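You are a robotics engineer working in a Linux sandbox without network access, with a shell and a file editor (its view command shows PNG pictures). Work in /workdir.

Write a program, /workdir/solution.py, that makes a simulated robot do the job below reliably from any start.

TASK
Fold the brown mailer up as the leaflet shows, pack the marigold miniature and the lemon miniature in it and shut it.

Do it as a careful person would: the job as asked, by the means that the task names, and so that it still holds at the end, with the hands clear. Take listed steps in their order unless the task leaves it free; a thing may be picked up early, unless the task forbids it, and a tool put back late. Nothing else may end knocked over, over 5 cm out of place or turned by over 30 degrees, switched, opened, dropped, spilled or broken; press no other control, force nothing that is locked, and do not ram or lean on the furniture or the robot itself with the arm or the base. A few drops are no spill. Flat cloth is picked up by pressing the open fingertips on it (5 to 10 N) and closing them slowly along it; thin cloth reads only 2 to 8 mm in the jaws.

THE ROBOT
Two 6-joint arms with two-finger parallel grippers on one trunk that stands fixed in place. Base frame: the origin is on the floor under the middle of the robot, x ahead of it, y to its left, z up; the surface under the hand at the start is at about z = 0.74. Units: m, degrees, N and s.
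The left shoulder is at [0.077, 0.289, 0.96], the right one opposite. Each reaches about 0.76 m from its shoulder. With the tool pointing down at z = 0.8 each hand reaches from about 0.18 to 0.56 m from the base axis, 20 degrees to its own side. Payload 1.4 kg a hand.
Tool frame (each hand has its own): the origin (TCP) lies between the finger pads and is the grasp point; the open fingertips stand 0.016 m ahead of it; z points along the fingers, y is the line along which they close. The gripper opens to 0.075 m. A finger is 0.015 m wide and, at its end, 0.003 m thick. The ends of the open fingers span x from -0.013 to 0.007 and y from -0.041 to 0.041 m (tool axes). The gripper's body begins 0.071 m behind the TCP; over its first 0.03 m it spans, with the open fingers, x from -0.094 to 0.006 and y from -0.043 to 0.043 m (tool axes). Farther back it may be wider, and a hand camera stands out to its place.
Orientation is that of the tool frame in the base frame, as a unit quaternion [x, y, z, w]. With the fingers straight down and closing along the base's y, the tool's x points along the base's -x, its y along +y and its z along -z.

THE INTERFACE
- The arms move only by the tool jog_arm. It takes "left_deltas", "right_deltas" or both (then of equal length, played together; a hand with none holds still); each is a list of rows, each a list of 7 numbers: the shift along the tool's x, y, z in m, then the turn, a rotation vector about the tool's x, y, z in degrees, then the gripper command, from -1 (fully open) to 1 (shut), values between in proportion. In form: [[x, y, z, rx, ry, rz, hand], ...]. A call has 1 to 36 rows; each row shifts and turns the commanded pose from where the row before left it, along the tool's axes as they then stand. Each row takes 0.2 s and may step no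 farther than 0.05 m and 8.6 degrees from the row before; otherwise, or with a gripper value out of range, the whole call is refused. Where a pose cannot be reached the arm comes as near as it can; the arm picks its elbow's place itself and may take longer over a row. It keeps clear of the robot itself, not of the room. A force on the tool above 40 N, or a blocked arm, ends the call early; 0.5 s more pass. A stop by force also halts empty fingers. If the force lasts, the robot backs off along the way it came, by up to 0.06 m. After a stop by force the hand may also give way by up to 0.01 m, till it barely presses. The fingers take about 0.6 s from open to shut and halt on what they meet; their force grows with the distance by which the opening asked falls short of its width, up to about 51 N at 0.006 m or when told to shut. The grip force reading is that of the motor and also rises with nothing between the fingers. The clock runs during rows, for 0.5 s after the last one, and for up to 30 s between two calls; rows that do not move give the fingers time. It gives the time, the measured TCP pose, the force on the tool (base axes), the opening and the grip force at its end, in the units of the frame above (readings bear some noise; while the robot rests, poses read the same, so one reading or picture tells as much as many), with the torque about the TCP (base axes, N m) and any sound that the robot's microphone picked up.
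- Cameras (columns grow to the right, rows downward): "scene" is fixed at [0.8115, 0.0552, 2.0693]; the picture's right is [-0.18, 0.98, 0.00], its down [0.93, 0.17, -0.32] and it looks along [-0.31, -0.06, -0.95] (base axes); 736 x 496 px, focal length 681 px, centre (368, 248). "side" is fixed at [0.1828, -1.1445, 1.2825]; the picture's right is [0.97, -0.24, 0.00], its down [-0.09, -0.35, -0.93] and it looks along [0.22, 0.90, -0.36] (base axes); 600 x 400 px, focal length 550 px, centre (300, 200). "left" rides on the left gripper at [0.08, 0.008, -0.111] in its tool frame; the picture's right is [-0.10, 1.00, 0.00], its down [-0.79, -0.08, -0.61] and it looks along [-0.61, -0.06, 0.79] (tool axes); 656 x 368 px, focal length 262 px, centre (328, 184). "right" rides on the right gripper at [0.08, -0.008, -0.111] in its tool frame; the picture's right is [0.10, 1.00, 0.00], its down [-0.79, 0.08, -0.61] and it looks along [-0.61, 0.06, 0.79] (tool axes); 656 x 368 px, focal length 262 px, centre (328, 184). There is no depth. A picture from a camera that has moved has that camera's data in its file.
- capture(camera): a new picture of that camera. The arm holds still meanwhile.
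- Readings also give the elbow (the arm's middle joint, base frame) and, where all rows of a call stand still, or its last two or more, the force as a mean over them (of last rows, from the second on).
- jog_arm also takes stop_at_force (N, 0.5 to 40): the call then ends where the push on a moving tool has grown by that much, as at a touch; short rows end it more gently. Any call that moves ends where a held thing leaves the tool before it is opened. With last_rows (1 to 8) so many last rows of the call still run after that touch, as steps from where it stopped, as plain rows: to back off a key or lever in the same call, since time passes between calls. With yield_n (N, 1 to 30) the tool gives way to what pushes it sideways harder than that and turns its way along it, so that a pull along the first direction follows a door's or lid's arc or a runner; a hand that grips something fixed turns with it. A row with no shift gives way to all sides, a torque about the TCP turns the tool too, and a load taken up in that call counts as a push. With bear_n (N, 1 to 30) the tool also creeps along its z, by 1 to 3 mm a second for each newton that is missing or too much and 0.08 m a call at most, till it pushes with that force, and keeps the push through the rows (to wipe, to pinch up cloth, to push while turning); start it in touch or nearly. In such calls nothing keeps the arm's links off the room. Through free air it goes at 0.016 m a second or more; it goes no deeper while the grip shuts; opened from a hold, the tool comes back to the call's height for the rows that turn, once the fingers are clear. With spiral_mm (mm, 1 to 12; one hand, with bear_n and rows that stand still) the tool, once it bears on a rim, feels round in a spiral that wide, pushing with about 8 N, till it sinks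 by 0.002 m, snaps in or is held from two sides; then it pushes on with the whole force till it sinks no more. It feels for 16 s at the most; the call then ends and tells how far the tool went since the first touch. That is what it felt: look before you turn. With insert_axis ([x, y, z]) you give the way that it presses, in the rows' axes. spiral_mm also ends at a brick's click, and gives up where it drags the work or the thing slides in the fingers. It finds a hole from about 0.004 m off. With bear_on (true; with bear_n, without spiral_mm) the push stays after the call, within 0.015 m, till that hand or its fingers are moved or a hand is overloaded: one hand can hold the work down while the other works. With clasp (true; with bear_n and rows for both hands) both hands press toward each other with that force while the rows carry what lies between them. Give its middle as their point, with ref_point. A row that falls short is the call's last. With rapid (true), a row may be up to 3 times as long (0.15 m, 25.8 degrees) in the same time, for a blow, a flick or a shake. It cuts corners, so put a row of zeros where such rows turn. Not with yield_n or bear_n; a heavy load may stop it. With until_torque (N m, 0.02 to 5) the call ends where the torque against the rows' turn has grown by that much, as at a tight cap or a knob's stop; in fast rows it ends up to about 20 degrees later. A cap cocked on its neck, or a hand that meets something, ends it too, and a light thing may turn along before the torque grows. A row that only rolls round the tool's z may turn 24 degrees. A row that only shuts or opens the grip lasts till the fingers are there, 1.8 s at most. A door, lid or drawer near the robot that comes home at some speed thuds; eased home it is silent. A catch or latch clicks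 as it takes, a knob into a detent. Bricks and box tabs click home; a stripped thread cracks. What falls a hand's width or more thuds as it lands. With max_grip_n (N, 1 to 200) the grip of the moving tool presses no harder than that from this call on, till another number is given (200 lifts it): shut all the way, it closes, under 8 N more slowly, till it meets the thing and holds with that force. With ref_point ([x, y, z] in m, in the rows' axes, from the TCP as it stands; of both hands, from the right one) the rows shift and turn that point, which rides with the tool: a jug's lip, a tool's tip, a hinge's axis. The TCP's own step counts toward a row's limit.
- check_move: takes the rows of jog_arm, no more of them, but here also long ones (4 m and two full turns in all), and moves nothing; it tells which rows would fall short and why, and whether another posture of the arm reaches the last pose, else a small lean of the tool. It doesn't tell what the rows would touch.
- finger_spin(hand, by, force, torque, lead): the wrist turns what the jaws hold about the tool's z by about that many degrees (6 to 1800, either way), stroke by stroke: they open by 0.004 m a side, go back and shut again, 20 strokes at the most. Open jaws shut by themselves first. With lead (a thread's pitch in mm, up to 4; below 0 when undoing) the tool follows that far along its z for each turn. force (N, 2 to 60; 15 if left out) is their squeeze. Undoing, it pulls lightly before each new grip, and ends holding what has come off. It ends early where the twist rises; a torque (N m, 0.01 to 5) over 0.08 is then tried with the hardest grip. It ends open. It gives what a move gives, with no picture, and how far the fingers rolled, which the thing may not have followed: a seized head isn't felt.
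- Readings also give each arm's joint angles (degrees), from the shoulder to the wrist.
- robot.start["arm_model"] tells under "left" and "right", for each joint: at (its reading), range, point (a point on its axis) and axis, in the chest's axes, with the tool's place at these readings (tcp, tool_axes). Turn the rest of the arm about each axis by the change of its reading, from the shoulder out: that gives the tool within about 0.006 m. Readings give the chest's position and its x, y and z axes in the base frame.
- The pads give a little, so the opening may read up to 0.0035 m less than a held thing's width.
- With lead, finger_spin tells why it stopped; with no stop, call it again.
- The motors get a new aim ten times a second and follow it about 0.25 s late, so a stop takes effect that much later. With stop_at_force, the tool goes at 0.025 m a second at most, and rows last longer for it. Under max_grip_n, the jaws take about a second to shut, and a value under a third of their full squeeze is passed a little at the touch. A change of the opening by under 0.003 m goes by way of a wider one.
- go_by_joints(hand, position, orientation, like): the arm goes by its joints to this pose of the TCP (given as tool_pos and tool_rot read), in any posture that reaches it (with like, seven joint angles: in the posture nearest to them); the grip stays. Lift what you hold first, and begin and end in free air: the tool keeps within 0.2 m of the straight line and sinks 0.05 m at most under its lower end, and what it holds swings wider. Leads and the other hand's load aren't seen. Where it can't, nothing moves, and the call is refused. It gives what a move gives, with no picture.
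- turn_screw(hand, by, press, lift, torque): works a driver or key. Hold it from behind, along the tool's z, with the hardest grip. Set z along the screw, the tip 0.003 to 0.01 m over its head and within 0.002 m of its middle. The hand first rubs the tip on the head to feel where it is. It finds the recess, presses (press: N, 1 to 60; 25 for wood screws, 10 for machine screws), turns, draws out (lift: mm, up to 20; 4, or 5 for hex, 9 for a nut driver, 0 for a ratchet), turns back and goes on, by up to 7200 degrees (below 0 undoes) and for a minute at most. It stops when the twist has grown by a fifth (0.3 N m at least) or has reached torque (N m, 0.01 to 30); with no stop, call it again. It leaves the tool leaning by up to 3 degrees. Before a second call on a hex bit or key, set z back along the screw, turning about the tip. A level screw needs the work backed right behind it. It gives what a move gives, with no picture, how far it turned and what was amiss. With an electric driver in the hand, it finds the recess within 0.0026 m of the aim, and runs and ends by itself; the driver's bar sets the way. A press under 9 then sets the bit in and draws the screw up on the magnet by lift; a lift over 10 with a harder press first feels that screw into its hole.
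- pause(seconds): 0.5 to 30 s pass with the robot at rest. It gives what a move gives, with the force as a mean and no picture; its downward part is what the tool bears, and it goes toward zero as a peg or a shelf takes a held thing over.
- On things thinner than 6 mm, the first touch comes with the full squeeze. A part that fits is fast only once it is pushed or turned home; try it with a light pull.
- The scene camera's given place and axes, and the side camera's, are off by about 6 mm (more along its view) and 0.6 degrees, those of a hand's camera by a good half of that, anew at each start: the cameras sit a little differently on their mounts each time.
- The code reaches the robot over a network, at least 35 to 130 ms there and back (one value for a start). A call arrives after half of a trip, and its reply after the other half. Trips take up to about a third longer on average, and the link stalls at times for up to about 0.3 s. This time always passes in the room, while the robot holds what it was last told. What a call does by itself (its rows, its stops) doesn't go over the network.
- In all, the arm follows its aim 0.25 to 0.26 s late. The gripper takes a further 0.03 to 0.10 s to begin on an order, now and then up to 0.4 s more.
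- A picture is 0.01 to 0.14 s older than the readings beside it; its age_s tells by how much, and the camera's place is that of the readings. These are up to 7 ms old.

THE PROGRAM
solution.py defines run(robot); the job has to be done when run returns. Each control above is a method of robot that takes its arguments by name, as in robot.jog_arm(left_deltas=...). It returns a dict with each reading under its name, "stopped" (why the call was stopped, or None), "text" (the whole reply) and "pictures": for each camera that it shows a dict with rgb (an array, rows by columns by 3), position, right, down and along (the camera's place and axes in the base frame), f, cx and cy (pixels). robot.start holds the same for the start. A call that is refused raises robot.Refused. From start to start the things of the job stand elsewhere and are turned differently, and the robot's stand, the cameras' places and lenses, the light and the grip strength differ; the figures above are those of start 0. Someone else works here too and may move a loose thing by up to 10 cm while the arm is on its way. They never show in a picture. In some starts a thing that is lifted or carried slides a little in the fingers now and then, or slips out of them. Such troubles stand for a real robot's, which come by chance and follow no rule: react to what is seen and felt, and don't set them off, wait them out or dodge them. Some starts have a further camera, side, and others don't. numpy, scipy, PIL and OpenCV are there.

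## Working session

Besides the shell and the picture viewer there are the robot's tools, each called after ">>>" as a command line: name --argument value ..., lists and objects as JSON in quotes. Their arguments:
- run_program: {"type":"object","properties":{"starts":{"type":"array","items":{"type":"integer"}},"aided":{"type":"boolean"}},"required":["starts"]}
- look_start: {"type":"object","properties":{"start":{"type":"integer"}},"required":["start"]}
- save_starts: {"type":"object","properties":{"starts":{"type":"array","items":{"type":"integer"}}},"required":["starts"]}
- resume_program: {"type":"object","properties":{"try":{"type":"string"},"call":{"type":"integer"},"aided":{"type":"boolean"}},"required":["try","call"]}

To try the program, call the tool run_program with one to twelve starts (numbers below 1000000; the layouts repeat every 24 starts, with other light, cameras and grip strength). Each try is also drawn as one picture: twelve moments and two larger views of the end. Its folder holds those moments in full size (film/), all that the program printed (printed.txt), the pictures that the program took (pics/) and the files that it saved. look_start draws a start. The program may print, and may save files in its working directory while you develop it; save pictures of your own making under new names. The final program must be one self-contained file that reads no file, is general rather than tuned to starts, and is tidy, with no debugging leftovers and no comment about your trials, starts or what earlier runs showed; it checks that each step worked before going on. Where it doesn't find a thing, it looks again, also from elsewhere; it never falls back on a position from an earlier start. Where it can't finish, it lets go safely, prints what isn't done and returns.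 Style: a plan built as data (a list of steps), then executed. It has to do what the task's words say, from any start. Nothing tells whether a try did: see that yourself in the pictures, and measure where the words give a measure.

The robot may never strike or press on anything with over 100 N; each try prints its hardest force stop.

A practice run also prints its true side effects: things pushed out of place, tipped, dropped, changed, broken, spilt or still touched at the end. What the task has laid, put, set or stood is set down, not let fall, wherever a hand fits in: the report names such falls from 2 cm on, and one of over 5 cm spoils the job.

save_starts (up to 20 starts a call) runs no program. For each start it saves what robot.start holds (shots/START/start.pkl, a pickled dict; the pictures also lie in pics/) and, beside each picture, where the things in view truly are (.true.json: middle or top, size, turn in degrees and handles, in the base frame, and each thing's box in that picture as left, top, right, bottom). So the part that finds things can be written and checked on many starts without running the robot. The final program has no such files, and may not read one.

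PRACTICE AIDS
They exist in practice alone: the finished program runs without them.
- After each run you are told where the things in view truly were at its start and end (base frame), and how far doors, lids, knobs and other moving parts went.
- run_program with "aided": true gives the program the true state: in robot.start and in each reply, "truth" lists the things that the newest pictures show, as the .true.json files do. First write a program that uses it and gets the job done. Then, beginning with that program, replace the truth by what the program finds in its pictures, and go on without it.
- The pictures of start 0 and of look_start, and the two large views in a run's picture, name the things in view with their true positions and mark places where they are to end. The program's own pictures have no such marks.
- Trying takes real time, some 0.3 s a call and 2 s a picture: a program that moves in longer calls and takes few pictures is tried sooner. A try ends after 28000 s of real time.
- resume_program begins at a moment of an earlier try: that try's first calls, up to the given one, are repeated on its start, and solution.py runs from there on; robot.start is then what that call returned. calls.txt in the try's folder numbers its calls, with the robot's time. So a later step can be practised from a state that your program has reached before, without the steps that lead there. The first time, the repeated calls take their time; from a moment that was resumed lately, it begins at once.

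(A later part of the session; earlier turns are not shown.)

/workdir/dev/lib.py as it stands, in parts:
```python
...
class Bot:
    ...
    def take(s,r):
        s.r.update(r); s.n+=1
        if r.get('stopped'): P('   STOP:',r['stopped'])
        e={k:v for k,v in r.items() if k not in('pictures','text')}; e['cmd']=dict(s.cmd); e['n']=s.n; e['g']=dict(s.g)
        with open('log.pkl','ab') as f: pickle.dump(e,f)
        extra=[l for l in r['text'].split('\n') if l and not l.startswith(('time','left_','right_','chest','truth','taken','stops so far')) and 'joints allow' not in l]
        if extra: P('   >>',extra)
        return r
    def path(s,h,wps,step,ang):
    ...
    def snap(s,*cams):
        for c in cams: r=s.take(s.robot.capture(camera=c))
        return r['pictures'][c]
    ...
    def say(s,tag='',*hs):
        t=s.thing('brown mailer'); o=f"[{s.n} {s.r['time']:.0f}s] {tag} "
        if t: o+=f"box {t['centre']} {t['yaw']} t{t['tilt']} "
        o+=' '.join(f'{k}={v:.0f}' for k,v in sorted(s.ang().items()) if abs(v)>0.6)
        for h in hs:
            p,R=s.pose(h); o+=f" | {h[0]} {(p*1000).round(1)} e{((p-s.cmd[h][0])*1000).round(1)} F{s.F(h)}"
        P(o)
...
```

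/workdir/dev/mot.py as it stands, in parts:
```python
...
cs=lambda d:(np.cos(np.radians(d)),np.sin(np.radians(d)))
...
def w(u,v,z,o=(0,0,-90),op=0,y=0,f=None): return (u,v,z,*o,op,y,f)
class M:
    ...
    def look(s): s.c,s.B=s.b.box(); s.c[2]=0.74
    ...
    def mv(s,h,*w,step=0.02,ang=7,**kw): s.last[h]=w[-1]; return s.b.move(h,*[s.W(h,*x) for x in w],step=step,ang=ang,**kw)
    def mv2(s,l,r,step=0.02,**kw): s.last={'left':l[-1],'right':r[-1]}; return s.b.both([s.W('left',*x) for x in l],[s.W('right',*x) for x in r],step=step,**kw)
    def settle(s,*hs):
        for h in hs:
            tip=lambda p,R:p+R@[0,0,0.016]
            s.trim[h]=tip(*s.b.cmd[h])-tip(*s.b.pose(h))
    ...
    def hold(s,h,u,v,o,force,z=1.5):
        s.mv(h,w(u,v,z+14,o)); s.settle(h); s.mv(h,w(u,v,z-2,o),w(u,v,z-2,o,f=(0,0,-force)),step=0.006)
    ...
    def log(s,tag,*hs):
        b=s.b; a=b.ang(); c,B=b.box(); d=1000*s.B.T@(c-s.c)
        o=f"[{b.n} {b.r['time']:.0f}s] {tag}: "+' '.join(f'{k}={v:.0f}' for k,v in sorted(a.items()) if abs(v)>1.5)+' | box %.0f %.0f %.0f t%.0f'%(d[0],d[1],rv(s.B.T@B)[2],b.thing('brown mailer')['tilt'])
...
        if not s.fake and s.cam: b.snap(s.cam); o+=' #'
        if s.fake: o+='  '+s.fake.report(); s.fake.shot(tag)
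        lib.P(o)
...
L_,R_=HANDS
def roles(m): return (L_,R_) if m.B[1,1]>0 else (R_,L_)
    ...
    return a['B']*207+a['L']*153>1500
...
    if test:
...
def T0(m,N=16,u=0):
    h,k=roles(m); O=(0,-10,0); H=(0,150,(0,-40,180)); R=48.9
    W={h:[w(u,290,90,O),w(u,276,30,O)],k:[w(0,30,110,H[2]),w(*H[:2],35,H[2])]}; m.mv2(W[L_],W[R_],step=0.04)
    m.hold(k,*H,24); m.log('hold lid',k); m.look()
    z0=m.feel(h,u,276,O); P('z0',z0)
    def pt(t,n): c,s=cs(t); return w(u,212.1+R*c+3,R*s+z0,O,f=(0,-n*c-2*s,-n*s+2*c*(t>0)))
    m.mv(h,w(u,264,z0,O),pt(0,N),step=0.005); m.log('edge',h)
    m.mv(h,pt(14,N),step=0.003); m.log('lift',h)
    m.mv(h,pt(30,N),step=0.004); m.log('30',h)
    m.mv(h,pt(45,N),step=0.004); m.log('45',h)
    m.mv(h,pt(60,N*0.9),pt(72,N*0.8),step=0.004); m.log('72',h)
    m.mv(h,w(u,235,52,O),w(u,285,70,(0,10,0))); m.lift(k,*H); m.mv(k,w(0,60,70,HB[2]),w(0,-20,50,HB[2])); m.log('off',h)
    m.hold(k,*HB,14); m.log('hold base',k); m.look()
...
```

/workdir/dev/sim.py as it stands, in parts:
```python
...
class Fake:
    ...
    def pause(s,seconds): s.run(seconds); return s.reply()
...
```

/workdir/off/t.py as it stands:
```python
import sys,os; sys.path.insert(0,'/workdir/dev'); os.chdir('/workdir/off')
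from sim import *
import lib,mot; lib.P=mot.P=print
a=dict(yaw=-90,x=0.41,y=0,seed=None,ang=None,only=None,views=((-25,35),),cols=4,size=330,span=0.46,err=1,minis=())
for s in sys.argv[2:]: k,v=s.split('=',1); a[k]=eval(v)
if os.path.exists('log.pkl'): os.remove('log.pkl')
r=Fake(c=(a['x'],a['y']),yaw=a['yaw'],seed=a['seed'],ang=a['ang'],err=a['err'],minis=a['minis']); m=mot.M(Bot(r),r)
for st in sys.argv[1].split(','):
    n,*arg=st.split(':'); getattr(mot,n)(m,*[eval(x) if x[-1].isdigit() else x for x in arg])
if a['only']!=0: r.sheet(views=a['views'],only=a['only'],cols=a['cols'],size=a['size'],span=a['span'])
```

```bash
cd /workdir
python - <<'E'
s=open('dev/mot.py').read()
i=s.index('def T0(m')
s=s[:i]+'''def F1(m,wait=0.5,test=False):
    k,h=roles(m); u=20; H=(-15,25,(0,32,0)); o=lambda l:(0,-l,180)
    W={h:[w(u,-150,90,o(15)),w(u,-125,40,o(20))],k:[w(-15,70,110,H[2]),w(*H[:2],35,H[2])]}; m.mv2(W[L_],W[R_],step=0.04)
    m.hold(k,*H,18); m.log('hold base',k); m.look()
    m.mv(h,w(u,-122,16,o(25)),step=0.008); m.settle(h)
    def pt(t,r,l,f=0): c,s=cs(t); return w(u,-53.5-r*c-3*s,r*s+3*max(0,-c),o(l),f=(0,f*s,f*c))
    m.mv(h,w(u,-112,10,o(25)),w(u,-100,11,o(25)),pt(35,40,28,3),pt(60,38,30,4),pt(90,38,30,5),step=0.008); m.log('90',h)
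    m.mv(h,pt(115,38,25,5),pt(140,38,18,5),step=0.008); m.log('140',h)
    m.mv(h,pt(160,38,12,5),step=0.006); m.log('160',h)
    m.mv(h,pt(178,38,8,10),step=0.004); m.log('178',h)
    m.b.take(m.b.robot.pause(seconds=wait)); m.log('waited',h)
    m.mv(h,pt(160,40,12),pt(130,42,20),pt(100,42,28),pt(60,50,28),pt(60,90,20)); m.log('up',h)
    if test:
        m.b.take(m.b.robot.pause(seconds=10)); m.log('later',h)
        m.mv(h,w(u,-30,80,o(0)),w(u,-35,35,o(0)),w(u,-72,35,o(0)),step=0.01); m.log('pushed out',h)
        m.mv(h,w(u,-40,36,o(0))); m.log('released',h)
        m.mv(h,w(u,-72,35,o(0)),w(u,-88,22,o(0)),step=0.01); m.log('pushed out',h)
        m.mv(h,w(u,-72,35,o(0)),w(u,-40,36,o(0))); m.log('released',h)
        m.mv(h,w(u,-72,35,o(0)),w(u,-88,22,o(0)),w(u,-94,5,o(0)),step=0.008); m.log('pushed out',h)
        m.mv(h,w(u,-88,22,o(0)),w(u,-72,35,o(0)),w(u,-40,36,o(0))); m.log('released',h)
'''+s[i:]
open('dev/mot.py','w').write(s)
E
python off/t.py F1:0.5:1 yaw=0 x=0.41 y=-0.04 "ang={'F':23}" only=0 2>&1| cut -c1-200
cat > solution.py <<'E'
import sys; sys.path.insert(0,'/workdir/dev')
from mot import *
@guard
def run(robot):
    b=Bot(robot,('030_start4',30)); b.snap('scene'); m=M(b); b.say('start')
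    F1(m,15,True)
E
```

```text
[3 6s] hold base: F=23 | box 0 0 0 t0 l[-13  26   3] F[ 1  3 23]  l.f:base=23 | gap120 lim(15, 'l', -9, 3, 103, 73, 90, -9)
[5 11s] 90: F=91 | box 0 -0 0 t0 r[ 21 -56  37] F[-2 -5  0]  l.f:base=23 r.f:F=5 | gap87 lim(47, 'r')
[6 12s] 140: F=140 | box 0 0 0 t0 r[ 21 -27  25] F[-6 -6  3]  l.f:base=23 r.f:F=5 | gap54 lim(48, 'r')
[7 13s] 160: F=151 lfe=-4 rfe=-4 | box 0 0 0 t0 r[ 21 -23  19] F[-6 -8 12]  l.f:base=23 r.f:F=13 | gap38 lim(44, 'r')
[8 15s] 178: F=162 lfe=-12 rfe=-12 | box 0 0 0 t0 r[ 21 -20  12] F[-4 -7 23]  l.f:base=22 r.f:F=24 | gap25 lim(42, 'r')
[9 15s] waited: F=162 lfe=-12 rfe=-12 | box 0 0 0 t0 r[ 21 -20  12] F[-1 -5 23]  l.f:base=22 r.f:F=24 | gap9  lim(999,)
[10 17s] up: F=86 | box 0 0 0 t0 r[ 28 -98  76] F[-1  0 -2]  l.f:base=23 r.f:F=24 | gap30 lim(40, 'r')
[11 28s] later: F=86 | box 0 -0 0 t0 r[  24 -100   77] F[0 0 0]  l.f:base=22 | gap9  lim(999,)
[12 31s] pushed out: F=63 | box 0 -0 0 t0 r[ 20 -67  35] F[4 4 0]  l.f:base=21 r.f:F=2 | gap36 lim(22, 'r')
[13 32s] released: F=86 | box 0 -0 0 t0 r[ 28 -37  35] F[-6 -4  0]  l.f:base=21 r.f:F=2 | gap44 lim(31, 'r')
[14 34s] pushed out: F=37 | box 0 -0 0 t0 r[ 21 -80  24] F[3 4 3]  l.f:base=21 r.f:F=3 | gap39 lim(31, 'r')
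[15 36s] released: F=86 | box 0 -0 0 t0 r[ 28 -37  35] F[-6 -4 -1]  l.f:base=21 r.f:F=3 | gap43 lim(31, 'r')
[16 38s] pushed out: F=11 | box 0 -0 0 t0 r[ 21 -87   9] F[1 3 6]  l.f:base=21 r.f:F=5 | gap38 lim(31, 'r')
[17 40s] released: F=86 | box 0 -0 0 t0 r[ 28 -37  35] F[-6 -4 -1]  l.f:base=21 r.f:F=5 | gap43 lim(31, 'r')
```

```bash
cd /workdir; cat solution.py; echo ------; cat dev/mot.py; echo ------; cat dev/lib.py
```

```text
import sys; sys.path.insert(0,'/workdir/dev')
from mot import *
@guard
def run(robot):
    b=Bot(robot,('030_start4',30)); b.snap('scene'); m=M(b); b.say('start')
    F1(m,15,True)
------
from lib import *
import lib
cs=lambda d:(np.cos(np.radians(d)),np.sin(np.radians(d)))
def att(lu,lv,head):
    t=np.hypot(lu,lv); R=frame([0,0,-1],[*cs(head),0])
    return rot([-lv,lu,0],t)@R if t else R
OTHER={'left':'right','right':'left'}
def w(u,v,z,o=(0,0,-90),op=0,y=0,f=None): return (u,v,z,*o,op,y,f)
class M:
    "motions in the box frame; u and lean are given for the right hand and mirrored for the left"
    trim={h:np.zeros(3) for h in HANDS}
    def __init__(s,b,fake=None): s.b=b; s.fake=fake; s.cam=None; s.look(); s.last={}
    def look(s): s.c,s.B=s.b.box(); s.c[2]=0.74
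    def W(s,h,u,v,z,lu=0,lv=0,head=-90,op=0,y=0,f=None):
        k=-SG[h]; R=s.B@att(k*lu,lv,head if k>0 else 180-head); tip=s.c+s.B@A([k*u,v,z])/1000; p=tip-R@A([0,k*y,16])/1000
        if f is not None: p,R=pushing(h,tip,p,R,s.B@(A(f)*[k,1,1]))
        return p+s.trim[h],R,1-2*op/75
    def mv(s,h,*w,step=0.02,ang=7,**kw): s.last[h]=w[-1]; return s.b.move(h,*[s.W(h,*x) for x in w],step=step,ang=ang,**kw)
    def mv2(s,l,r,step=0.02,**kw): s.last={'left':l[-1],'right':r[-1]}; return s.b.both([s.W('left',*x) for x in l],[s.W('right',*x) for x in r],step=step,**kw)
    def settle(s,*hs):
        for h in hs:
            tip=lambda p,R:p+R@[0,0,0.016]
            s.trim[h]=tip(*s.b.cmd[h])-tip(*s.b.pose(h))
    def tip(s,h):
        p,R=s.b.pose(h); return 1000*s.B.T@(p+R@[0,0,0.016]-s.c)*[-SG[h],1,1]
    def hold(s,h,u,v,o,force,z=1.5):
        s.mv(h,w(u,v,z+14,o)); s.settle(h); s.mv(h,w(u,v,z-2,o),w(u,v,z-2,o,f=(0,0,-force)),step=0.006)
    def lift(s,h,u,v,o,z=1.5):
        s.mv(h,w(u,v,z,o),w(u,v,z+20,o),step=0.008)
    def feel(s,h,u,v,o,force=4.5,z0=0):
        b=s.b; z=z0+3; s.mv(h,w(u,v,z0+12,o)); s.settle(h)
        for i in range(9):
            s.mv(h,w(u,v,z,o))
            if b.F(h)[2]>force: break
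            z-=2
        return z
    def log(s,tag,*hs):
        b=s.b; a=b.ang(); c,B=b.box(); d=1000*s.B.T@(c-s.c)
        o=f"[{b.n} {b.r['time']:.0f}s] {tag}: "+' '.join(f'{k}={v:.0f}' for k,v in sorted(a.items()) if abs(v)>1.5)+' | box %.0f %.0f %.0f t%.0f'%(d[0],d[1],rv(s.B.T@B)[2],b.thing('brown mailer')['tilt'])
        for h in hs: o+=' %s%s F%s'%(h[0],s.tip(h).round().astype(int),(s.B.T@b.F(h)*[-SG[h],1,1]).round().astype(int))
        if not s.fake and s.cam: b.snap(s.cam); o+=' #'
        if s.fake: o+='  '+s.fake.report(); s.fake.shot(tag)
        lib.P(o)
def arc(v0,r,th,sg=-1): return v0+sg*r*cs(th)[0],r*cs(th)[1]
L_,R_=HANDS
def roles(m): return (L_,R_) if m.B[1,1]>0 else (R_,L_)
HB=(0,-32,(0,-48,180))
def C0(m,N=3,top=36):
    h,k=roles(m); O=(0,-10,0); R=207.5
    W={h:[w(0,276,80,O),w(0,276,30,O)],k:[w(0,-110,110,HB[2]),w(0,-45,45,HB[2])]}; m.mv2(W[L_],W[R_],step=0.04)
    m.hold(k,*HB,14); m.log('hold base',k); m.look()
    z0=m.feel(h,0,276,O); P('z0',z0)
    def pt(t,l,dz=0,n=N): c,s=cs(t); return w(0,53.5+R*c+3,R*s+z0+dz,(R*s/12,l,0),f=(0,-n*c,-n*s))
    m.mv(h,w(0,264,z0,O),pt(0,-10),step=0.005); m.log('edge',h)
    m.mv(h,pt(3.5,-10),step=0.003); m.log('lift',h)
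    m.mv(h,pt(10,-10,2),pt(20,-10,3),step=0.006); m.log('20',h)
    m.mv(h,pt(top,-10,3),step=0.008); m.log('top',h)
    m.mv(h,pt(top-12,-10,3,1),pt(top-18,-5,3,-6),w(0,300,70,(0,20,0)),step=0.012); m.log('off',h)
def scoop(m,h):
    O=(6,36,0); m.mv(h,w(0,285,45,O)); m.mv(h,w(0,282,16,O),step=0.008); m.settle(h); m.mv(h,w(0,272,5,O),w(0,240,5,O),step=0.008); m.log('scoop',h)
def F0(m,N=12,u=25):
    k,h=roles(m); O=(0,10,180); H=(-u,10,(0,25,0)); R=53.2
    W={h:[w(u,-150,90,O),w(u,-121,30,O)],k:[w(-u,50,110,H[2]),w(*H[:2],35,H[2])]}; m.mv2(W[L_],W[R_],step=0.04)
    m.hold(k,*H,24); m.log('hold base',k); m.look()
    z0=m.feel(h,u,-121,O); P('z0',z0)
    def pt(t,n): c,s=cs(t); return w(u,-53.5-R*c-3,R*s+z0,O,f=(0,n*c+2*s,-n*s+2*c*(t>0)))
    m.mv(h,w(u,-110,z0,O),pt(0,N),step=0.005); m.log('edge',h)
    m.mv(h,pt(14,N),step=0.003); m.log('lift',h)
    m.mv(h,pt(30,N),step=0.004); m.log('30',h)
    m.mv(h,pt(45,N),step=0.004); m.log('45',h)
    m.mv(h,pt(65,N*0.8),step=0.004); m.log('65',h)
    m.mv(h,w(u,-85,50,O),w(u,-125,70,(0,-10,180))); m.lift(k,*H); m.mv(k,w(0,120,90,(0,10,0))); m.log('off',h); m.look()
def C1(m,N=4,top=56):
    h,k=roles(m); O=(0,-10,0); R=207.5
    m.mv(h,w(0,280,40,O)); z0=m.feel(h,0,276,O)
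    m.mv(h,w(0,262,z0,O),w(0,262,z0,O,f=(0,-13,0)),step=0.006); m.log('seat',h); dv=m.tip(h)[1]+6-261
    def pt(t,dz=0,n=N): c,s=cs(t); return w(0,53.5+R*c+dv,R*s+z0+dz,(R*s/12,-10,0),f=(0,-n*c,-n*s))
    m.mv(h,pt(0)); m.log('eased',h)
    m.mv(h,pt(0.8),pt(1.6),pt(2.6),pt(4),pt(6,1),pt(10,2),pt(20,2),pt(32,0,N*0.9),pt(44,-4,N*0.8),pt(top,-8,N*0.7),step=0.012); m.log('top',h)
    m.mv(h,pt(top-15,-4,1),pt(top-25,0,-6),w(0,285,100,(5,10,0)),step=0.015); m.log('off',h); a=m.b.ang()
    return a['B']*207+a['L']*153>1500
def F1(m,wait=0.5,test=False):
    k,h=roles(m); u=20; H=(-15,25,(0,32,0)); o=lambda l:(0,-l,180)
    W={h:[w(u,-150,90,o(15)),w(u,-125,40,o(20))],k:[w(-15,70,110,H[2]),w(*H[:2],35,H[2])]}; m.mv2(W[L_],W[R_],step=0.04)
    m.hold(k,*H,18); m.log('hold base',k); m.look()
    m.mv(h,w(u,-122,16,o(25)),step=0.008); m.settle(h)
    def pt(t,r,l,f=0): c,s=cs(t); return w(u,-53.5-r*c-3*s,r*s+3*max(0,-c),o(l),f=(0,f*s,f*c))
    m.mv(h,w(u,-112,10,o(25)),w(u,-100,11,o(25)),pt(35,40,28,3),pt(60,38,30,4),pt(90,38,30,5),step=0.008); m.log('90',h)
    m.mv(h,pt(115,38,25,5),pt(140,38,18,5),step=0.008); m.log('140',h)
    m.mv(h,pt(160,38,12,5),step=0.006); m.log('160',h)
    m.mv(h,pt(178,38,8,10),step=0.004); m.log('178',h)
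    m.b.take(m.b.robot.pause(seconds=wait)); m.log('waited',h)
    m.mv(h,pt(160,40,12),pt(130,42,20),pt(100,42,28),pt(60,50,28),pt(60,90,20)); m.log('up',h)
    if test:
        m.b.take(m.b.robot.pause(seconds=10)); m.log('later',h)
        m.mv(h,w(u,-30,80,o(0)),w(u,-35,35,o(0)),w(u,-72,35,o(0)),step=0.01); m.log('pushed out',h)
        m.mv(h,w(u,-40,36,o(0))); m.log('released',h)
        m.mv(h,w(u,-72,35,o(0)),w(u,-88,22,o(0)),step=0.01); m.log('pushed out',h)
        m.mv(h,w(u,-72,35,o(0)),w(u,-40,36,o(0))); m.log('released',h)
        m.mv(h,w(u,-72,35,o(0)),w(u,-88,22,o(0)),w(u,-94,5,o(0)),step=0.008); m.log('pushed out',h)
        m.mv(h,w(u,-88,22,o(0)),w(u,-72,35,o(0)),w(u,-40,36,o(0))); m.log('released',h)
def T0(m,N=16,u=0):
    h,k=roles(m); O=(0,-10,0); H=(0,150,(0,-40,180)); R=48.9
    W={h:[w(u,290,90,O),w(u,276,30,O)],k:[w(0,30,110,H[2]),w(*H[:2],35,H[2])]}; m.mv2(W[L_],W[R_],step=0.04)
    m.hold(k,*H,24); m.log('hold lid',k); m.look()
    z0=m.feel(h,u,276,O); P('z0',z0)
    def pt(t,n): c,s=cs(t); return w(u,212.1+R*c+3,R*s+z0,O,f=(0,-n*c-2*s,-n*s+2*c*(t>0)))
    m.mv(h,w(u,264,z0,O),pt(0,N),step=0.005); m.log('edge',h)
    m.mv(h,pt(14,N),step=0.003); m.log('lift',h)
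    m.mv(h,pt(30,N),step=0.004); m.log('30',h)
    m.mv(h,pt(45,N),step=0.004); m.log('45',h)
    m.mv(h,pt(60,N*0.9),pt(72,N*0.8),step=0.004); m.log('72',h)
    m.mv(h,w(u,235,52,O),w(u,285,70,(0,10,0))); m.lift(k,*H); m.mv(k,w(0,60,70,HB[2]),w(0,-20,50,HB[2])); m.log('off',h)
    m.hold(k,*HB,14); m.log('hold base',k); m.look()
def C2(m):
    h,k=roles(m); H=HB; scoop(m,h)
    def pt(t,r,l,f=0): c,s=cs(t); return w(0,*arc(53.5,r,t,1),(r*s/12,l,0),f=(0,-f*s,f*c))
    m.mv(h,pt(15,186,38),pt(32,182,38),pt(50,178,38),pt(65,178,36),pt(80,180,30),pt(95,182,25),step=0.015); m.log('95',h)
    m.mv(h,pt(110,184,20,1),pt(125,186,15,1),step=0.015); m.log('125',h)
    m.mv(h,pt(105,170,30),pt(85,140,42),pt(78,92,48)); m.log('regrip',h)
    m.mv(h,pt(100,92,40),pt(120,94,30,1),pt(138,96,20,2),step=0.015); m.log('138',h)
    m.mv(k,w(*H[:2],3,H[2]),w(0,-40,14,H[2]),w(0,-170,120,H[2])); m.log('holder out',h)
    m.mv(h,pt(155,97,16,2),step=0.012); m.log('155',h)
    m.mv(h,pt(170,98,14,3),step=0.005); m.log('170',h); m.b.take(m.b.robot.pause(seconds=WAIT[0])); m.log('waited',h)
    m.mv(h,pt(155,100,16),pt(135,110,20),pt(110,130,30),pt(85,160,36),pt(62,185,36),pt(58,230,30)); m.log('up'); m.look()
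HS=(172,5,(30,0,-45))
def A3(m,U=70,lu=56,lv=-14,hd=-95,v0=160):
    far=np.clip((m.c[0]-0.41)/0.08,0,1); lv-=14*far
    H=(55,-15,(42,-10,10)); O=(lu,lv,hd)
    m.mv2([w(90,30,150,H[2]),w(*H[:2],70,H[2])],[w(150,-60,150,(20,0,-45)),w(185,120,100,O),w(165,v0,30,O)],step=0.04); m.settle(R_)
    m.hold(L_,*H,16); m.log('hold base',L_); m.look()
    def pt(t,r,u,*o): return w(u,*arc(53.5,r,t,1),o)
    r=v0-53.5
    m.mv(R_,w(150,v0,12,O),w(U+15,v0,12,O)); m.log('under',R_)
    m.mv(R_,pt(15,r,U,*O),pt(30,r,U-5,*O)); m.log('30',R_)
    m.mv(R_,pt(45,r,U-10,lu,lv+4,hd),pt(65,r,U-15,lu-2,lv+10,hd),pt(90,100,55,50,lv+16,-90)); m.log('90',R_)
    m.mv(R_,pt(65,r,55,lu-2,lv+10,hd),pt(35,r,50,lu,lv+4,hd)); m.log('wait',R_)
    m.lift(L_,*H); m.mv(L_,w(100,-10,40,H[2]),w(*HS[:2],30,HS[2]))
    m.hold(L_,*HS,18); m.log('hold flap',L_); m.look()
    m.mv(R_,pt(60,r,45,lu-2,lv+10,hd),pt(85,100,40,50,lv+16,-90),pt(105,95,35,42,8,-88)); m.log('105',R_)
    m.mv(R_,pt(122,88,30,32,8,-85),pt(140,82,30,24,8,-85)); m.log('140',R_)
    m.mv(R_,pt(150,78,30,18,5,-85),pt(165,76,30,15,0,-85),step=0.01); m.log('165',R_)
    m.mv(R_,pt(145,80,40,25,8,-85),pt(120,90,50,35,5,-85),pt(95,100,70,42,0,-85),pt(68,105,100,45,-5,-85),pt(68,105,190,45,-5,-85)); m.log('up'); m.look()
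def A4(m,deep=9):
    u=15; O=(5,-10,0)
    m.mv(R_,w(190,0,120,(30,0,-45)),w(120,-110,90,(10,-5,-10)),w(u,-120,60,O),w(u,-120,25,O),step=0.04); m.settle(R_)
    m.mv(R_,w(u,-105,12,O),w(u,-74,24,O,f=(0,2,0)),w(u,-50,34,O,f=(0,4,0)),step=0.012); m.log('F90',R_)
    m.mv(R_,w(u,-30,33,O,f=(0,3,-2)),w(u,-19,23,O,f=(0,2,-4)),step=0.01); m.log('F145',R_)
    m.mv(R_,w(u,-15,deep,O,f=(0,1,-6)),step=0.005); m.log('F168',R_)
    m.mv(R_,w(u,-20,28,O),w(u,-45,42,O),w(u,-80,45,O),w(u,-85,80,O)); m.log('up')

def upright(h,p,head=-90,want=8):
    "least-leaning attitude that reaches p"
    for lean in range(0,50,4):
        d=unit([0.06-p[0],SG[h]*0.3-p[1]]); R=rot([-d[1],d[0],0],lean)@frame([0,0,-1],[-1,0,0])
        if ik(h,p-R@[0,0,0.016],R)[1]>=want: return R
    return R
def tipw(h,p,R=None,g=1):
    p=A(p,float); R=upright(h,p) if R is None else R
    return p-R@[0,0,0.016],R,g
def S0(m,x0=0.41,y0=0.0,yaw0=-90,bear=5,its=5):
    b=m.b
    for it in range(its):
        m.look(); yaw=np.degrees(np.arctan2(m.B[1,0],m.B[0,0])); dy=(yaw0-yaw+180)%360-180; dc=A([x0,y0,0.74])-m.c
        P('S0',it,dc.round(4),round(dy,1))
        if np.linalg.norm(dc)<0.012 and abs(dy)<4: break
        turn=np.clip(dy*1.2+4*np.sign(dy)*(abs(dy)>2),-70,70); a0=-turn/2
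        def pts(t,z): return {h:m.c+dc*t+Rz(a0+turn*t)@[0,SG[h]*0.085,0]+[0,0,z] for h in HANDS}
        Rs={h:[upright(h,pts(t,0)[h]) for t in(0,1)] for h in HANDS}
        def way(t,z,off={'left':0,'right':0}): return {h:tipw(h,pts(t,z)[h]+off[h],interp(m.c,Rs[h][0],m.c,Rs[h][1],t)[1]) for h in HANDS}
        def go(*ws,**kw): b.both([w['left'] for w in ws],[w['right'] for w in ws],**kw)
        go(way(0,0.06),way(0,0.015),step=0.04); z=0.002
        go(way(0,z)); go(*[way(0,z)]*6,bear_n=bear)
        p0={h:b.pose(h)[0]-b.cmd[h][0] for h in HANDS}
        n=int(max(np.linalg.norm(pts(1,0)[h]-pts(0,0)[h]) for h in HANDS)/0.003)+1
        go(*[way(t,z) for t in np.arange(1,n+1)/n],bear_n=bear); m.log('dragged',*HANDS)
        off={h:np.zeros(3) for h in HANDS}; d={h:unit(pts(1,0)[h]-pts(0.95,0)[h]) for h in HANDS}
        for k in range(3):
            miss={h:(way(1,z)[h][0]+p0[h]+0.008*d[h]-b.pose(h)[0])*[1,1,0] for h in HANDS}
            if max(np.linalg.norm(x) for x in miss.values())<0.004: break
            o2={h:off[h]+miss[h] for h in HANDS}
            go(*[way(1,z,{h:off[h]+miss[h]*t for h in HANDS}) for t in np.arange(1,9)/8],bear_n=bear); off=o2; m.log('caught up',*HANDS)
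        go(way(1,z,{h:(b.pose(h)[0]-way(1,z)[h][0]-0.008*d[h])*[1,1,0] for h in HANDS}),step=0.01); m.log('relaxed',*HANDS)
        b.both(*[[(b.cmd[h][0]+[0,0,0.05],)] for h in HANDS],step=0.01); m.log('up',*HANDS)
        for h in HANDS: resync(b,h,*way(1,0.06)[h][:2])
def park(m):
    m.b.both([([0.3,0.4,0.95],D,1)],[([0.3,-0.4,0.95],D,1)],step=0.045,ang=8)
WAIT=[0.5]
------
import numpy as np, time, pickle, json, os
from scipy.spatial.transform import Rotation as Rot
np.set_printoptions(precision=4,suppress=True,linewidth=200)
A=np.array
def P(*a):
    with open('out.txt','a') as f: print(*a,file=f)
def loadlog(d):
    o=[]
    with open(d+'/log.pkl','rb') as f:
        while True:
            try: o.append(pickle.load(f))
            except EOFError: return o
HANDS=('left','right')
SG={'left':1,'right':-1}
LIM=A([[-148,173],[-88,118],[2,175],[-88,88],[2,178],[-118,118]],float)
def unit(v): v=A(v,float); return v/np.linalg.norm(v)
def rot(axis,deg): return Rot.from_rotvec(unit(axis)*np.radians(deg)).as_matrix()
def Rz(d): return rot([0,0,1],d)
def Ry(d): return rot([0,1,0],d)
def Rx(d): return rot([1,0,0],d)
def frame(z,x):
    z=unit(z); x=A(x,float); x=unit(x-z*(x@z)); return np.c_[x,np.cross(z,x),z]
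def rv(R): return np.degrees(Rot.from_matrix(R).as_rotvec())
def fk(h,q,chain=False):
    s=SG[h]; R=Rz(-s*q[0]); p=A([0.06,s*0.3,0.96])+R@[0.02,0,0]; C=[p]
    R=R@Ry(q[1]); p=p+R@[0,0,0.264]; C.append(p)
    R=R@Ry(q[2]); p=p+R@[-0.06,0,0.245]; C.append(p)
    R=R@Ry(q[3]); p=p+R@[0,0,0.0733]; C.append(p)
    R=R@Rx(-(q[4]-90)*s)@Rz(-s*q[5]); p=p+R@[0.044,0,0.167]
    return (p,R,C) if chain else (p,R)
def ik(h,p,R):
    "joint angles, and the least margin to a limit in degrees (below 0: out of reach)"
    s=SG[h]; w=A(p)-R@[0.044,0,0.167]-[0.06,s*0.3,0.96]
    az=np.degrees(np.arctan2(w[1],w[0])); Ra=Rz(-az)@R; z=Ra[:,2]
    t5=np.degrees(np.arcsin(-z[1])); ph=np.degrees(np.arctan2(z[0],z[2]))%360
    M=(Ry(ph)@Rx(t5)).T@Ra; t6=np.degrees(np.arctan2(M[1,0],M[0,0]))
    r=np.hypot(w[0],w[1])-0.02-0.0733*np.sin(np.radians(ph)); hh=w[2]-0.0733*np.cos(np.radians(ph))
    a,b=0.264,np.hypot(0.06,0.245); d=np.hypot(r,hh)
    c=(d*d-a*a-b*b)/(2*a*b); e=np.arccos(np.clip(c,-1,1))
    q2=np.degrees(np.arctan2(r,hh)-np.arctan2(b*np.sin(e),a+b*np.cos(e))); q3=np.degrees(e+np.arctan2(0.06,0.245))
    q=A([-s*az,q2,q3,ph-q2-q3,90-s*t5,-s*t6])
    m=min((q-LIM[:,0]).min(),(LIM[:,1]-q).min(),(a+b-d)*1000-8)
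    return q,m
KP=A([300,450,250,13,15,15.])
def pushing(h,tip,p,R,f):
    "the command under which the fingertip, held at its place, exerts the force f"
    q,mg=ik(h,p,R); d=R.T@(tip-p); at=lambda q:(lambda p,R:p+R@d)(*fk(h,q))
    J=A([(at(q+0.01*e)-at(q))/np.radians(0.01) for e in np.eye(6)])
    return fk(h,q+np.degrees(J@f/KP)) if mg>0 else (p,R)
def interp(p0,R0,p1,R1,t):
    return p0+(p1-p0)*t, R0@Rot.from_rotvec(Rot.from_matrix(R0.T@R1).as_rotvec()*t).as_matrix()
PARTS={'front wall':'F','back wall':'B','lid':'L','tuck flap':'T','left front ear':'lfe','right front ear':'rfe','left back ear':'lbe','right back ear':'rbe','left outer wall':'lo','left wall top':'lt','left inner wall':'li','right outer wall':'ro','right wall top':'rt','right inner wall':'ri','left lid wing':'lw','right lid wing':'rw'}
class Halt(Exception): pass
class Bot:
    def __init__(s,robot,state=None):
        s.robot=robot; s.r=dict(robot.start); s.n=0
        if 'left_tool_pos' not in s.r: s.r.update(robot.pause(seconds=0.5))
        s.cmd={h:s.pose(h) for h in HANDS}; s.g={h:(1-2*s.r[h+'_opening']/0.075) if s.r[h+'_opening']>0.002 else 1 for h in HANDS}
        s.g={h:float(np.clip(g,-1,1)) for h,g in s.g.items()}
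        if state:
            run,n=state; e=[e for e in loadlog('/workdir/runs/'+run) if e['n']==n][0]; s.cmd=e['cmd']; s.n=n
            if 'g' in e: s.g=e['g']
    def pose(s,h): return A(s.r[h+'_tool_pos']),Rot.from_quat(s.r[h+'_tool_rot']).as_matrix()
    def rebase(s,*hs):
        for h in hs: s.cmd[h]=s.pose(h)
    def F(s,h): return A(s.r[h+'_ft_force'])
    def take(s,r):
        s.r.update(r); s.n+=1
        if r.get('stopped'): P('   STOP:',r['stopped'])
        e={k:v for k,v in r.items() if k not in('pictures','text')}; e['cmd']=dict(s.cmd); e['n']=s.n; e['g']=dict(s.g)
        with open('log.pkl','ab') as f: pickle.dump(e,f)
        extra=[l for l in r['text'].split('\n') if l and not l.startswith(('time','left_','right_','chest','truth','taken','stops so far')) and 'joints allow' not in l]
        if extra: P('   >>',extra)
        return r
    def path(s,h,wps,step,ang):
        p,R=s.cmd[h]; g=s.g[h]; out=[]
        for w in wps:
            p1=A(w[0],float) if w[0] is not None else p; R1=w[1] if len(w)>1 and w[1] is not None else R
            if len(w)>2 and w[2] is not None: g=w[2]
            n=int(max(1,np.ceil(np.linalg.norm(p1-p)/step-1e-6),np.ceil(np.linalg.norm(rv(R.T@R1))/ang-1e-6)))
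            for i in range(1,n+1): out.append((*interp(p,R,p1,R1,i/n),g))
            p,R=p1,R1
        return out
    def play(s,paths,**kw):
        n=max(len(v) for v in paths.values())
        paths={h:v+[v[-1]]*(n-len(v)) for h,v in paths.items()}
        for h,v in paths.items():
            m=min((ik(h,p,R)[1],i) for i,(p,R,g) in enumerate(v))
            if m[0]<0: P('   UNREACHABLE',h,m,v[m[1]][0],ik(h,*v[m[1]][:2])[0].round(0)); raise Halt
        for k in range(0,n,36):
            args={}
            for h,v in paths.items():
                p,R=s.cmd[h]; rows=[]
                for p1,R1,g in v[k:k+36]:
                    rows.append([float(x) for x in (*R.T@(p1-p),*rv(R.T@R1),g)]); p,R=p1,R1
                args[h+'_deltas']=rows; s.cmd[h]=(p,R); s.g[h]=g
            r=s.take(s.robot.jog_arm(**args,**kw))
            if 'out of reach' in r['text']: raise Halt
            if r['stopped']:
                for h in paths: s.cmd[h]=s.pose(h)
                break
        return r
    def move(s,h,*wps,step=0.03,ang=7,**kw): return s.play({h:s.path(h,wps,step,ang)},**kw)
    def go(s,h,p=None,R=None,g=None,**kw): return s.move(h,(p,R,g),**kw)
    def both(s,l,r,step=0.03,ang=7,**kw): return s.play({'left':s.path('left',l,step,ang),'right':s.path('right',r,step,ang)},**kw)
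    def by(s,h,d,**kw): return s.go(h,s.cmd[h][0]+A(d),**kw)
    def snap(s,*cams):
        for c in cams: r=s.take(s.robot.capture(camera=c))
        return r['pictures'][c]
    def thing(s,name):
        for t in s.r.get('truth',[]):
            if t['name']==name: return t
    def box(s):
        t=s.thing('brown mailer'); return A(t['centre']),Rz(t['yaw'])
    def ang(s):
        return {PARTS[t['name'][13:]]:t['now'] for t in s.r.get('truth',[]) if 'now' in t}
    def say(s,tag='',*hs):
        t=s.thing('brown mailer'); o=f"[{s.n} {s.r['time']:.0f}s] {tag} "
        if t: o+=f"box {t['centre']} {t['yaw']} t{t['tilt']} "
        o+=' '.join(f'{k}={v:.0f}' for k,v in sorted(s.ang().items()) if abs(v)>0.6)
        for h in hs:
            p,R=s.pose(h); o+=f" | {h[0]} {(p*1000).round(1)} e{((p-s.cmd[h][0])*1000).round(1)} F{s.F(h)}"
        P(o)
D=frame([0,0,-1],[-1,0,0])
def touch(b,h,p,R,g=None,force=6,start=0.012,depth=0.012,step=0.002):
    "lower the TCP toward p until the upward force passes force"
    p=A(p,float); b.move(h,(p+[0,0,start+0.015],R,g),(p+[0,0,start],))
    z=start-0.005
    while z>-depth:
        b.go(h,p+[0,0,z]); f=b.F(h)[2]
        if f>force: break
        z-=step if f<4 else max(0.001,(force+0.5-f)/1800)
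    return z

def resync(b,h,p,R):
    b.take(b.robot.go_by_joints(hand=h,position=[float(x) for x in p],orientation=[float(x) for x in Rot.from_matrix(R).as_quat()])); b.cmd[h]=(A(p,float),R)
def variant(): return int(os.getcwd().split('start')[-1])//24

def guard(f):
    def run(robot):
        try: f(robot)
        except Halt: P('HALT')
        except robot.Refused as e: P('REFUSED',str(e)[:300])
    return run
```

```bash
cd /workdir; ls; ls off; cat o.sh
```

```text
avg.py
dev
fitarm.py
fitkp.py
geo.py
last.sh
mont.py
o.sh
off
pics
runs
shots
solution.py
start0
survey.py
top.py
v
blk.py
fg3.py
fitgap.py
fitgap2.py
gapdata.pkl
k1.py
k2.py
kin.py
kp.py
log.pkl
sph.npy
t.py
t0.py
#!/bin/bash
n=$(ls /workdir/runs | tail -1 | cut -c1-3)
for d in /workdir/runs/${n}_*; do echo == $(basename $d); grep -v -e dragged -e caught -e relaxed -e '^\[[0-9 s]*\] up: *|' -e '^z0' $d/out.txt | cut -c1-${1:-130} | tail -${2:-60}; done
```

>>> resume_program --try "030_start4" --call 30 --aided true

```text
start 4: the program ran to its end; ended at 112 s after 18 calls; force stops 0; side effects: mailer is still touched; picture: runs/033_start4/film.png
truly, at the start (base frame, m): brown mailer middle [0.454, 0.009, 0.741], turned -48.0 degrees; marigold miniature middle [0.494, 0.405, 0.748], turned 73.0 degrees; brown mailer inside top [0.457, 0.012, 0.742], turned -48.0 degrees; lemon miniature middle [0.462, -0.319, 0.748], turned -31.0 degrees; brown mailer front wall middle [0.394, -0.045, 0.741], turned to 0.0 degrees (shut 90.0, open 0.0); brown mailer left front ear middle [0.32, 0.038, 0.741], turned to -0.0 degrees (shut 90.0, open 0.0); brown mailer right front ear middle [0.47, -0.127, 0.741], turned to -0.0 degrees (shut 90.0, open 0.0); brown mailer left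 inner wall middle [0.335, 0.139, 0.741], turned to 0.0 degrees (shut 90.0, open 0.0); brown mailer left wall top middle [0.354, 0.118, 0.741], turned to 0.0 degrees (shut 90.0, open 0.0); brown mailer left outer wall middle [0.374, 0.096, 0.741], turned to -0.0 degrees (shut 90.0, open 0.0); brown mailer left back ear middle [0.437, 0.145, 0.741], turned to 0.0 degrees (shut 90.0, open 0.0); brown mailer right outer wall middle [0.533, -0.078, 0.741], turned to -0.0 degrees (shut 90.0, open 0.0); brown mailer right wall top middle [0.553, -0.1, 0.741], turned to 0.0 degrees (shut 90.0, open 0.0); brown mailer right inner wall middle [0.572, -0.121, 0.741], turned to 0.0 degrees (shut 90.0, open 0.0); brown mailer back wall middle [0.513, 0.063, 0.741], turned to -0.0 degrees (shut 90.0, open 0.0); brown mailer left lid wing middle [0.504, 0.193, 0.741], turned to 0.0 degrees (shut 90.0, open 0.0)
truly, at the end (base frame, m): brown mailer middle [0.41, -0.037, 0.741], turned -1.0 degrees; marigold miniature middle [0.494, 0.405, 0.748], turned 73.0 degrees; brown mailer inside top [0.41, -0.033, 0.742], turned -1.0 degrees; lemon miniature middle [0.462, -0.319, 0.748], turned -31.0 degrees; brown mailer front wall middle [0.41, -0.093, 0.768], turned to 84.1 degrees (shut 90.0, open 0.0); brown mailer back wall middle [0.412, 0.044, 0.741], turned to 0.2 degrees (shut 90.0, open 0.0); brown mailer right front ear middle [0.514, -0.111, 0.765], turned to -45.0 degrees (shut 90.0, open 0.0); brown mailer right back ear middle [0.523, 0.041, 0.741], turned to 0.1 degrees (shut 90.0, open 0.0); brown mailer right outer wall middle [0.528, -0.038, 0.741], turned to 0.1 degrees (shut 90.0, open 0.0); brown mailer lid middle [0.413, 0.123, 0.741], turned to -0.1 degrees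 (shut 90.0, open 0.0); brown mailer left back ear middle [0.3, 0.044, 0.741], turned to 0.1 degrees (shut 90.0, open 0.0); brown mailer left front ear middle [0.304, -0.108, 0.765], turned to -44.4 degrees (shut 90.0, open 0.0); brown mailer right wall top middle [0.558, -0.039, 0.741], turned to -0.0 degrees (shut 90.0, open 0.0); brown mailer left outer wall middle [0.292, -0.035, 0.741], turned to 0.1 degrees (shut 90.0, open 0.0); brown mailer right lid wing middle [0.515, 0.123, 0.741], turned to 0.1 degrees (shut 90.0, open 0.0); brown mailer left lid wing middle [0.31, 0.126, 0.741], turned to 0.1 degrees (shut 90.0, open 0.0)
truly, parts that move: brown mailer front wall turns from 90 (shut) to 0 (open) degrees: 0 at the start, 0 to 165.3 on the way, 84.1 at the end; brown mailer left front ear turns from 90 (shut) to 0 (open) degrees: -0 at the start, -82 to 0.1 on the way, -44.4 at the end; brown mailer right front ear turns from 90 (shut) to 0 (open) degrees: -0 at the start, -81.9 to 0.1 on the way, -45 at the end; brown mailer left inner wall turns from 90 (shut) to 0 (open) degrees: 0 at the start, 0 to 0 on the way, -0 at the end; brown mailer left wall top turns from 90 (shut) to 0 (open) degrees: 0 at the start, 0 to 0 on the way, -0 at the end; brown mailer left outer wall turns from 90 (shut) to 0 (open) degrees: -0 at the start, -0 to 0.1 on the way, 0.1 at the end; brown mailer left back ear turns from 90 (shut) to 0 (open) degrees: 0 at the start, 0 to 0.1 on the way, 0.1 at the end; brown mailer right outer wall turns from 90 (shut) to 0 (open) degrees: -0 at the start, -0 to 0.1 on the way, 0.1 at the end
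```

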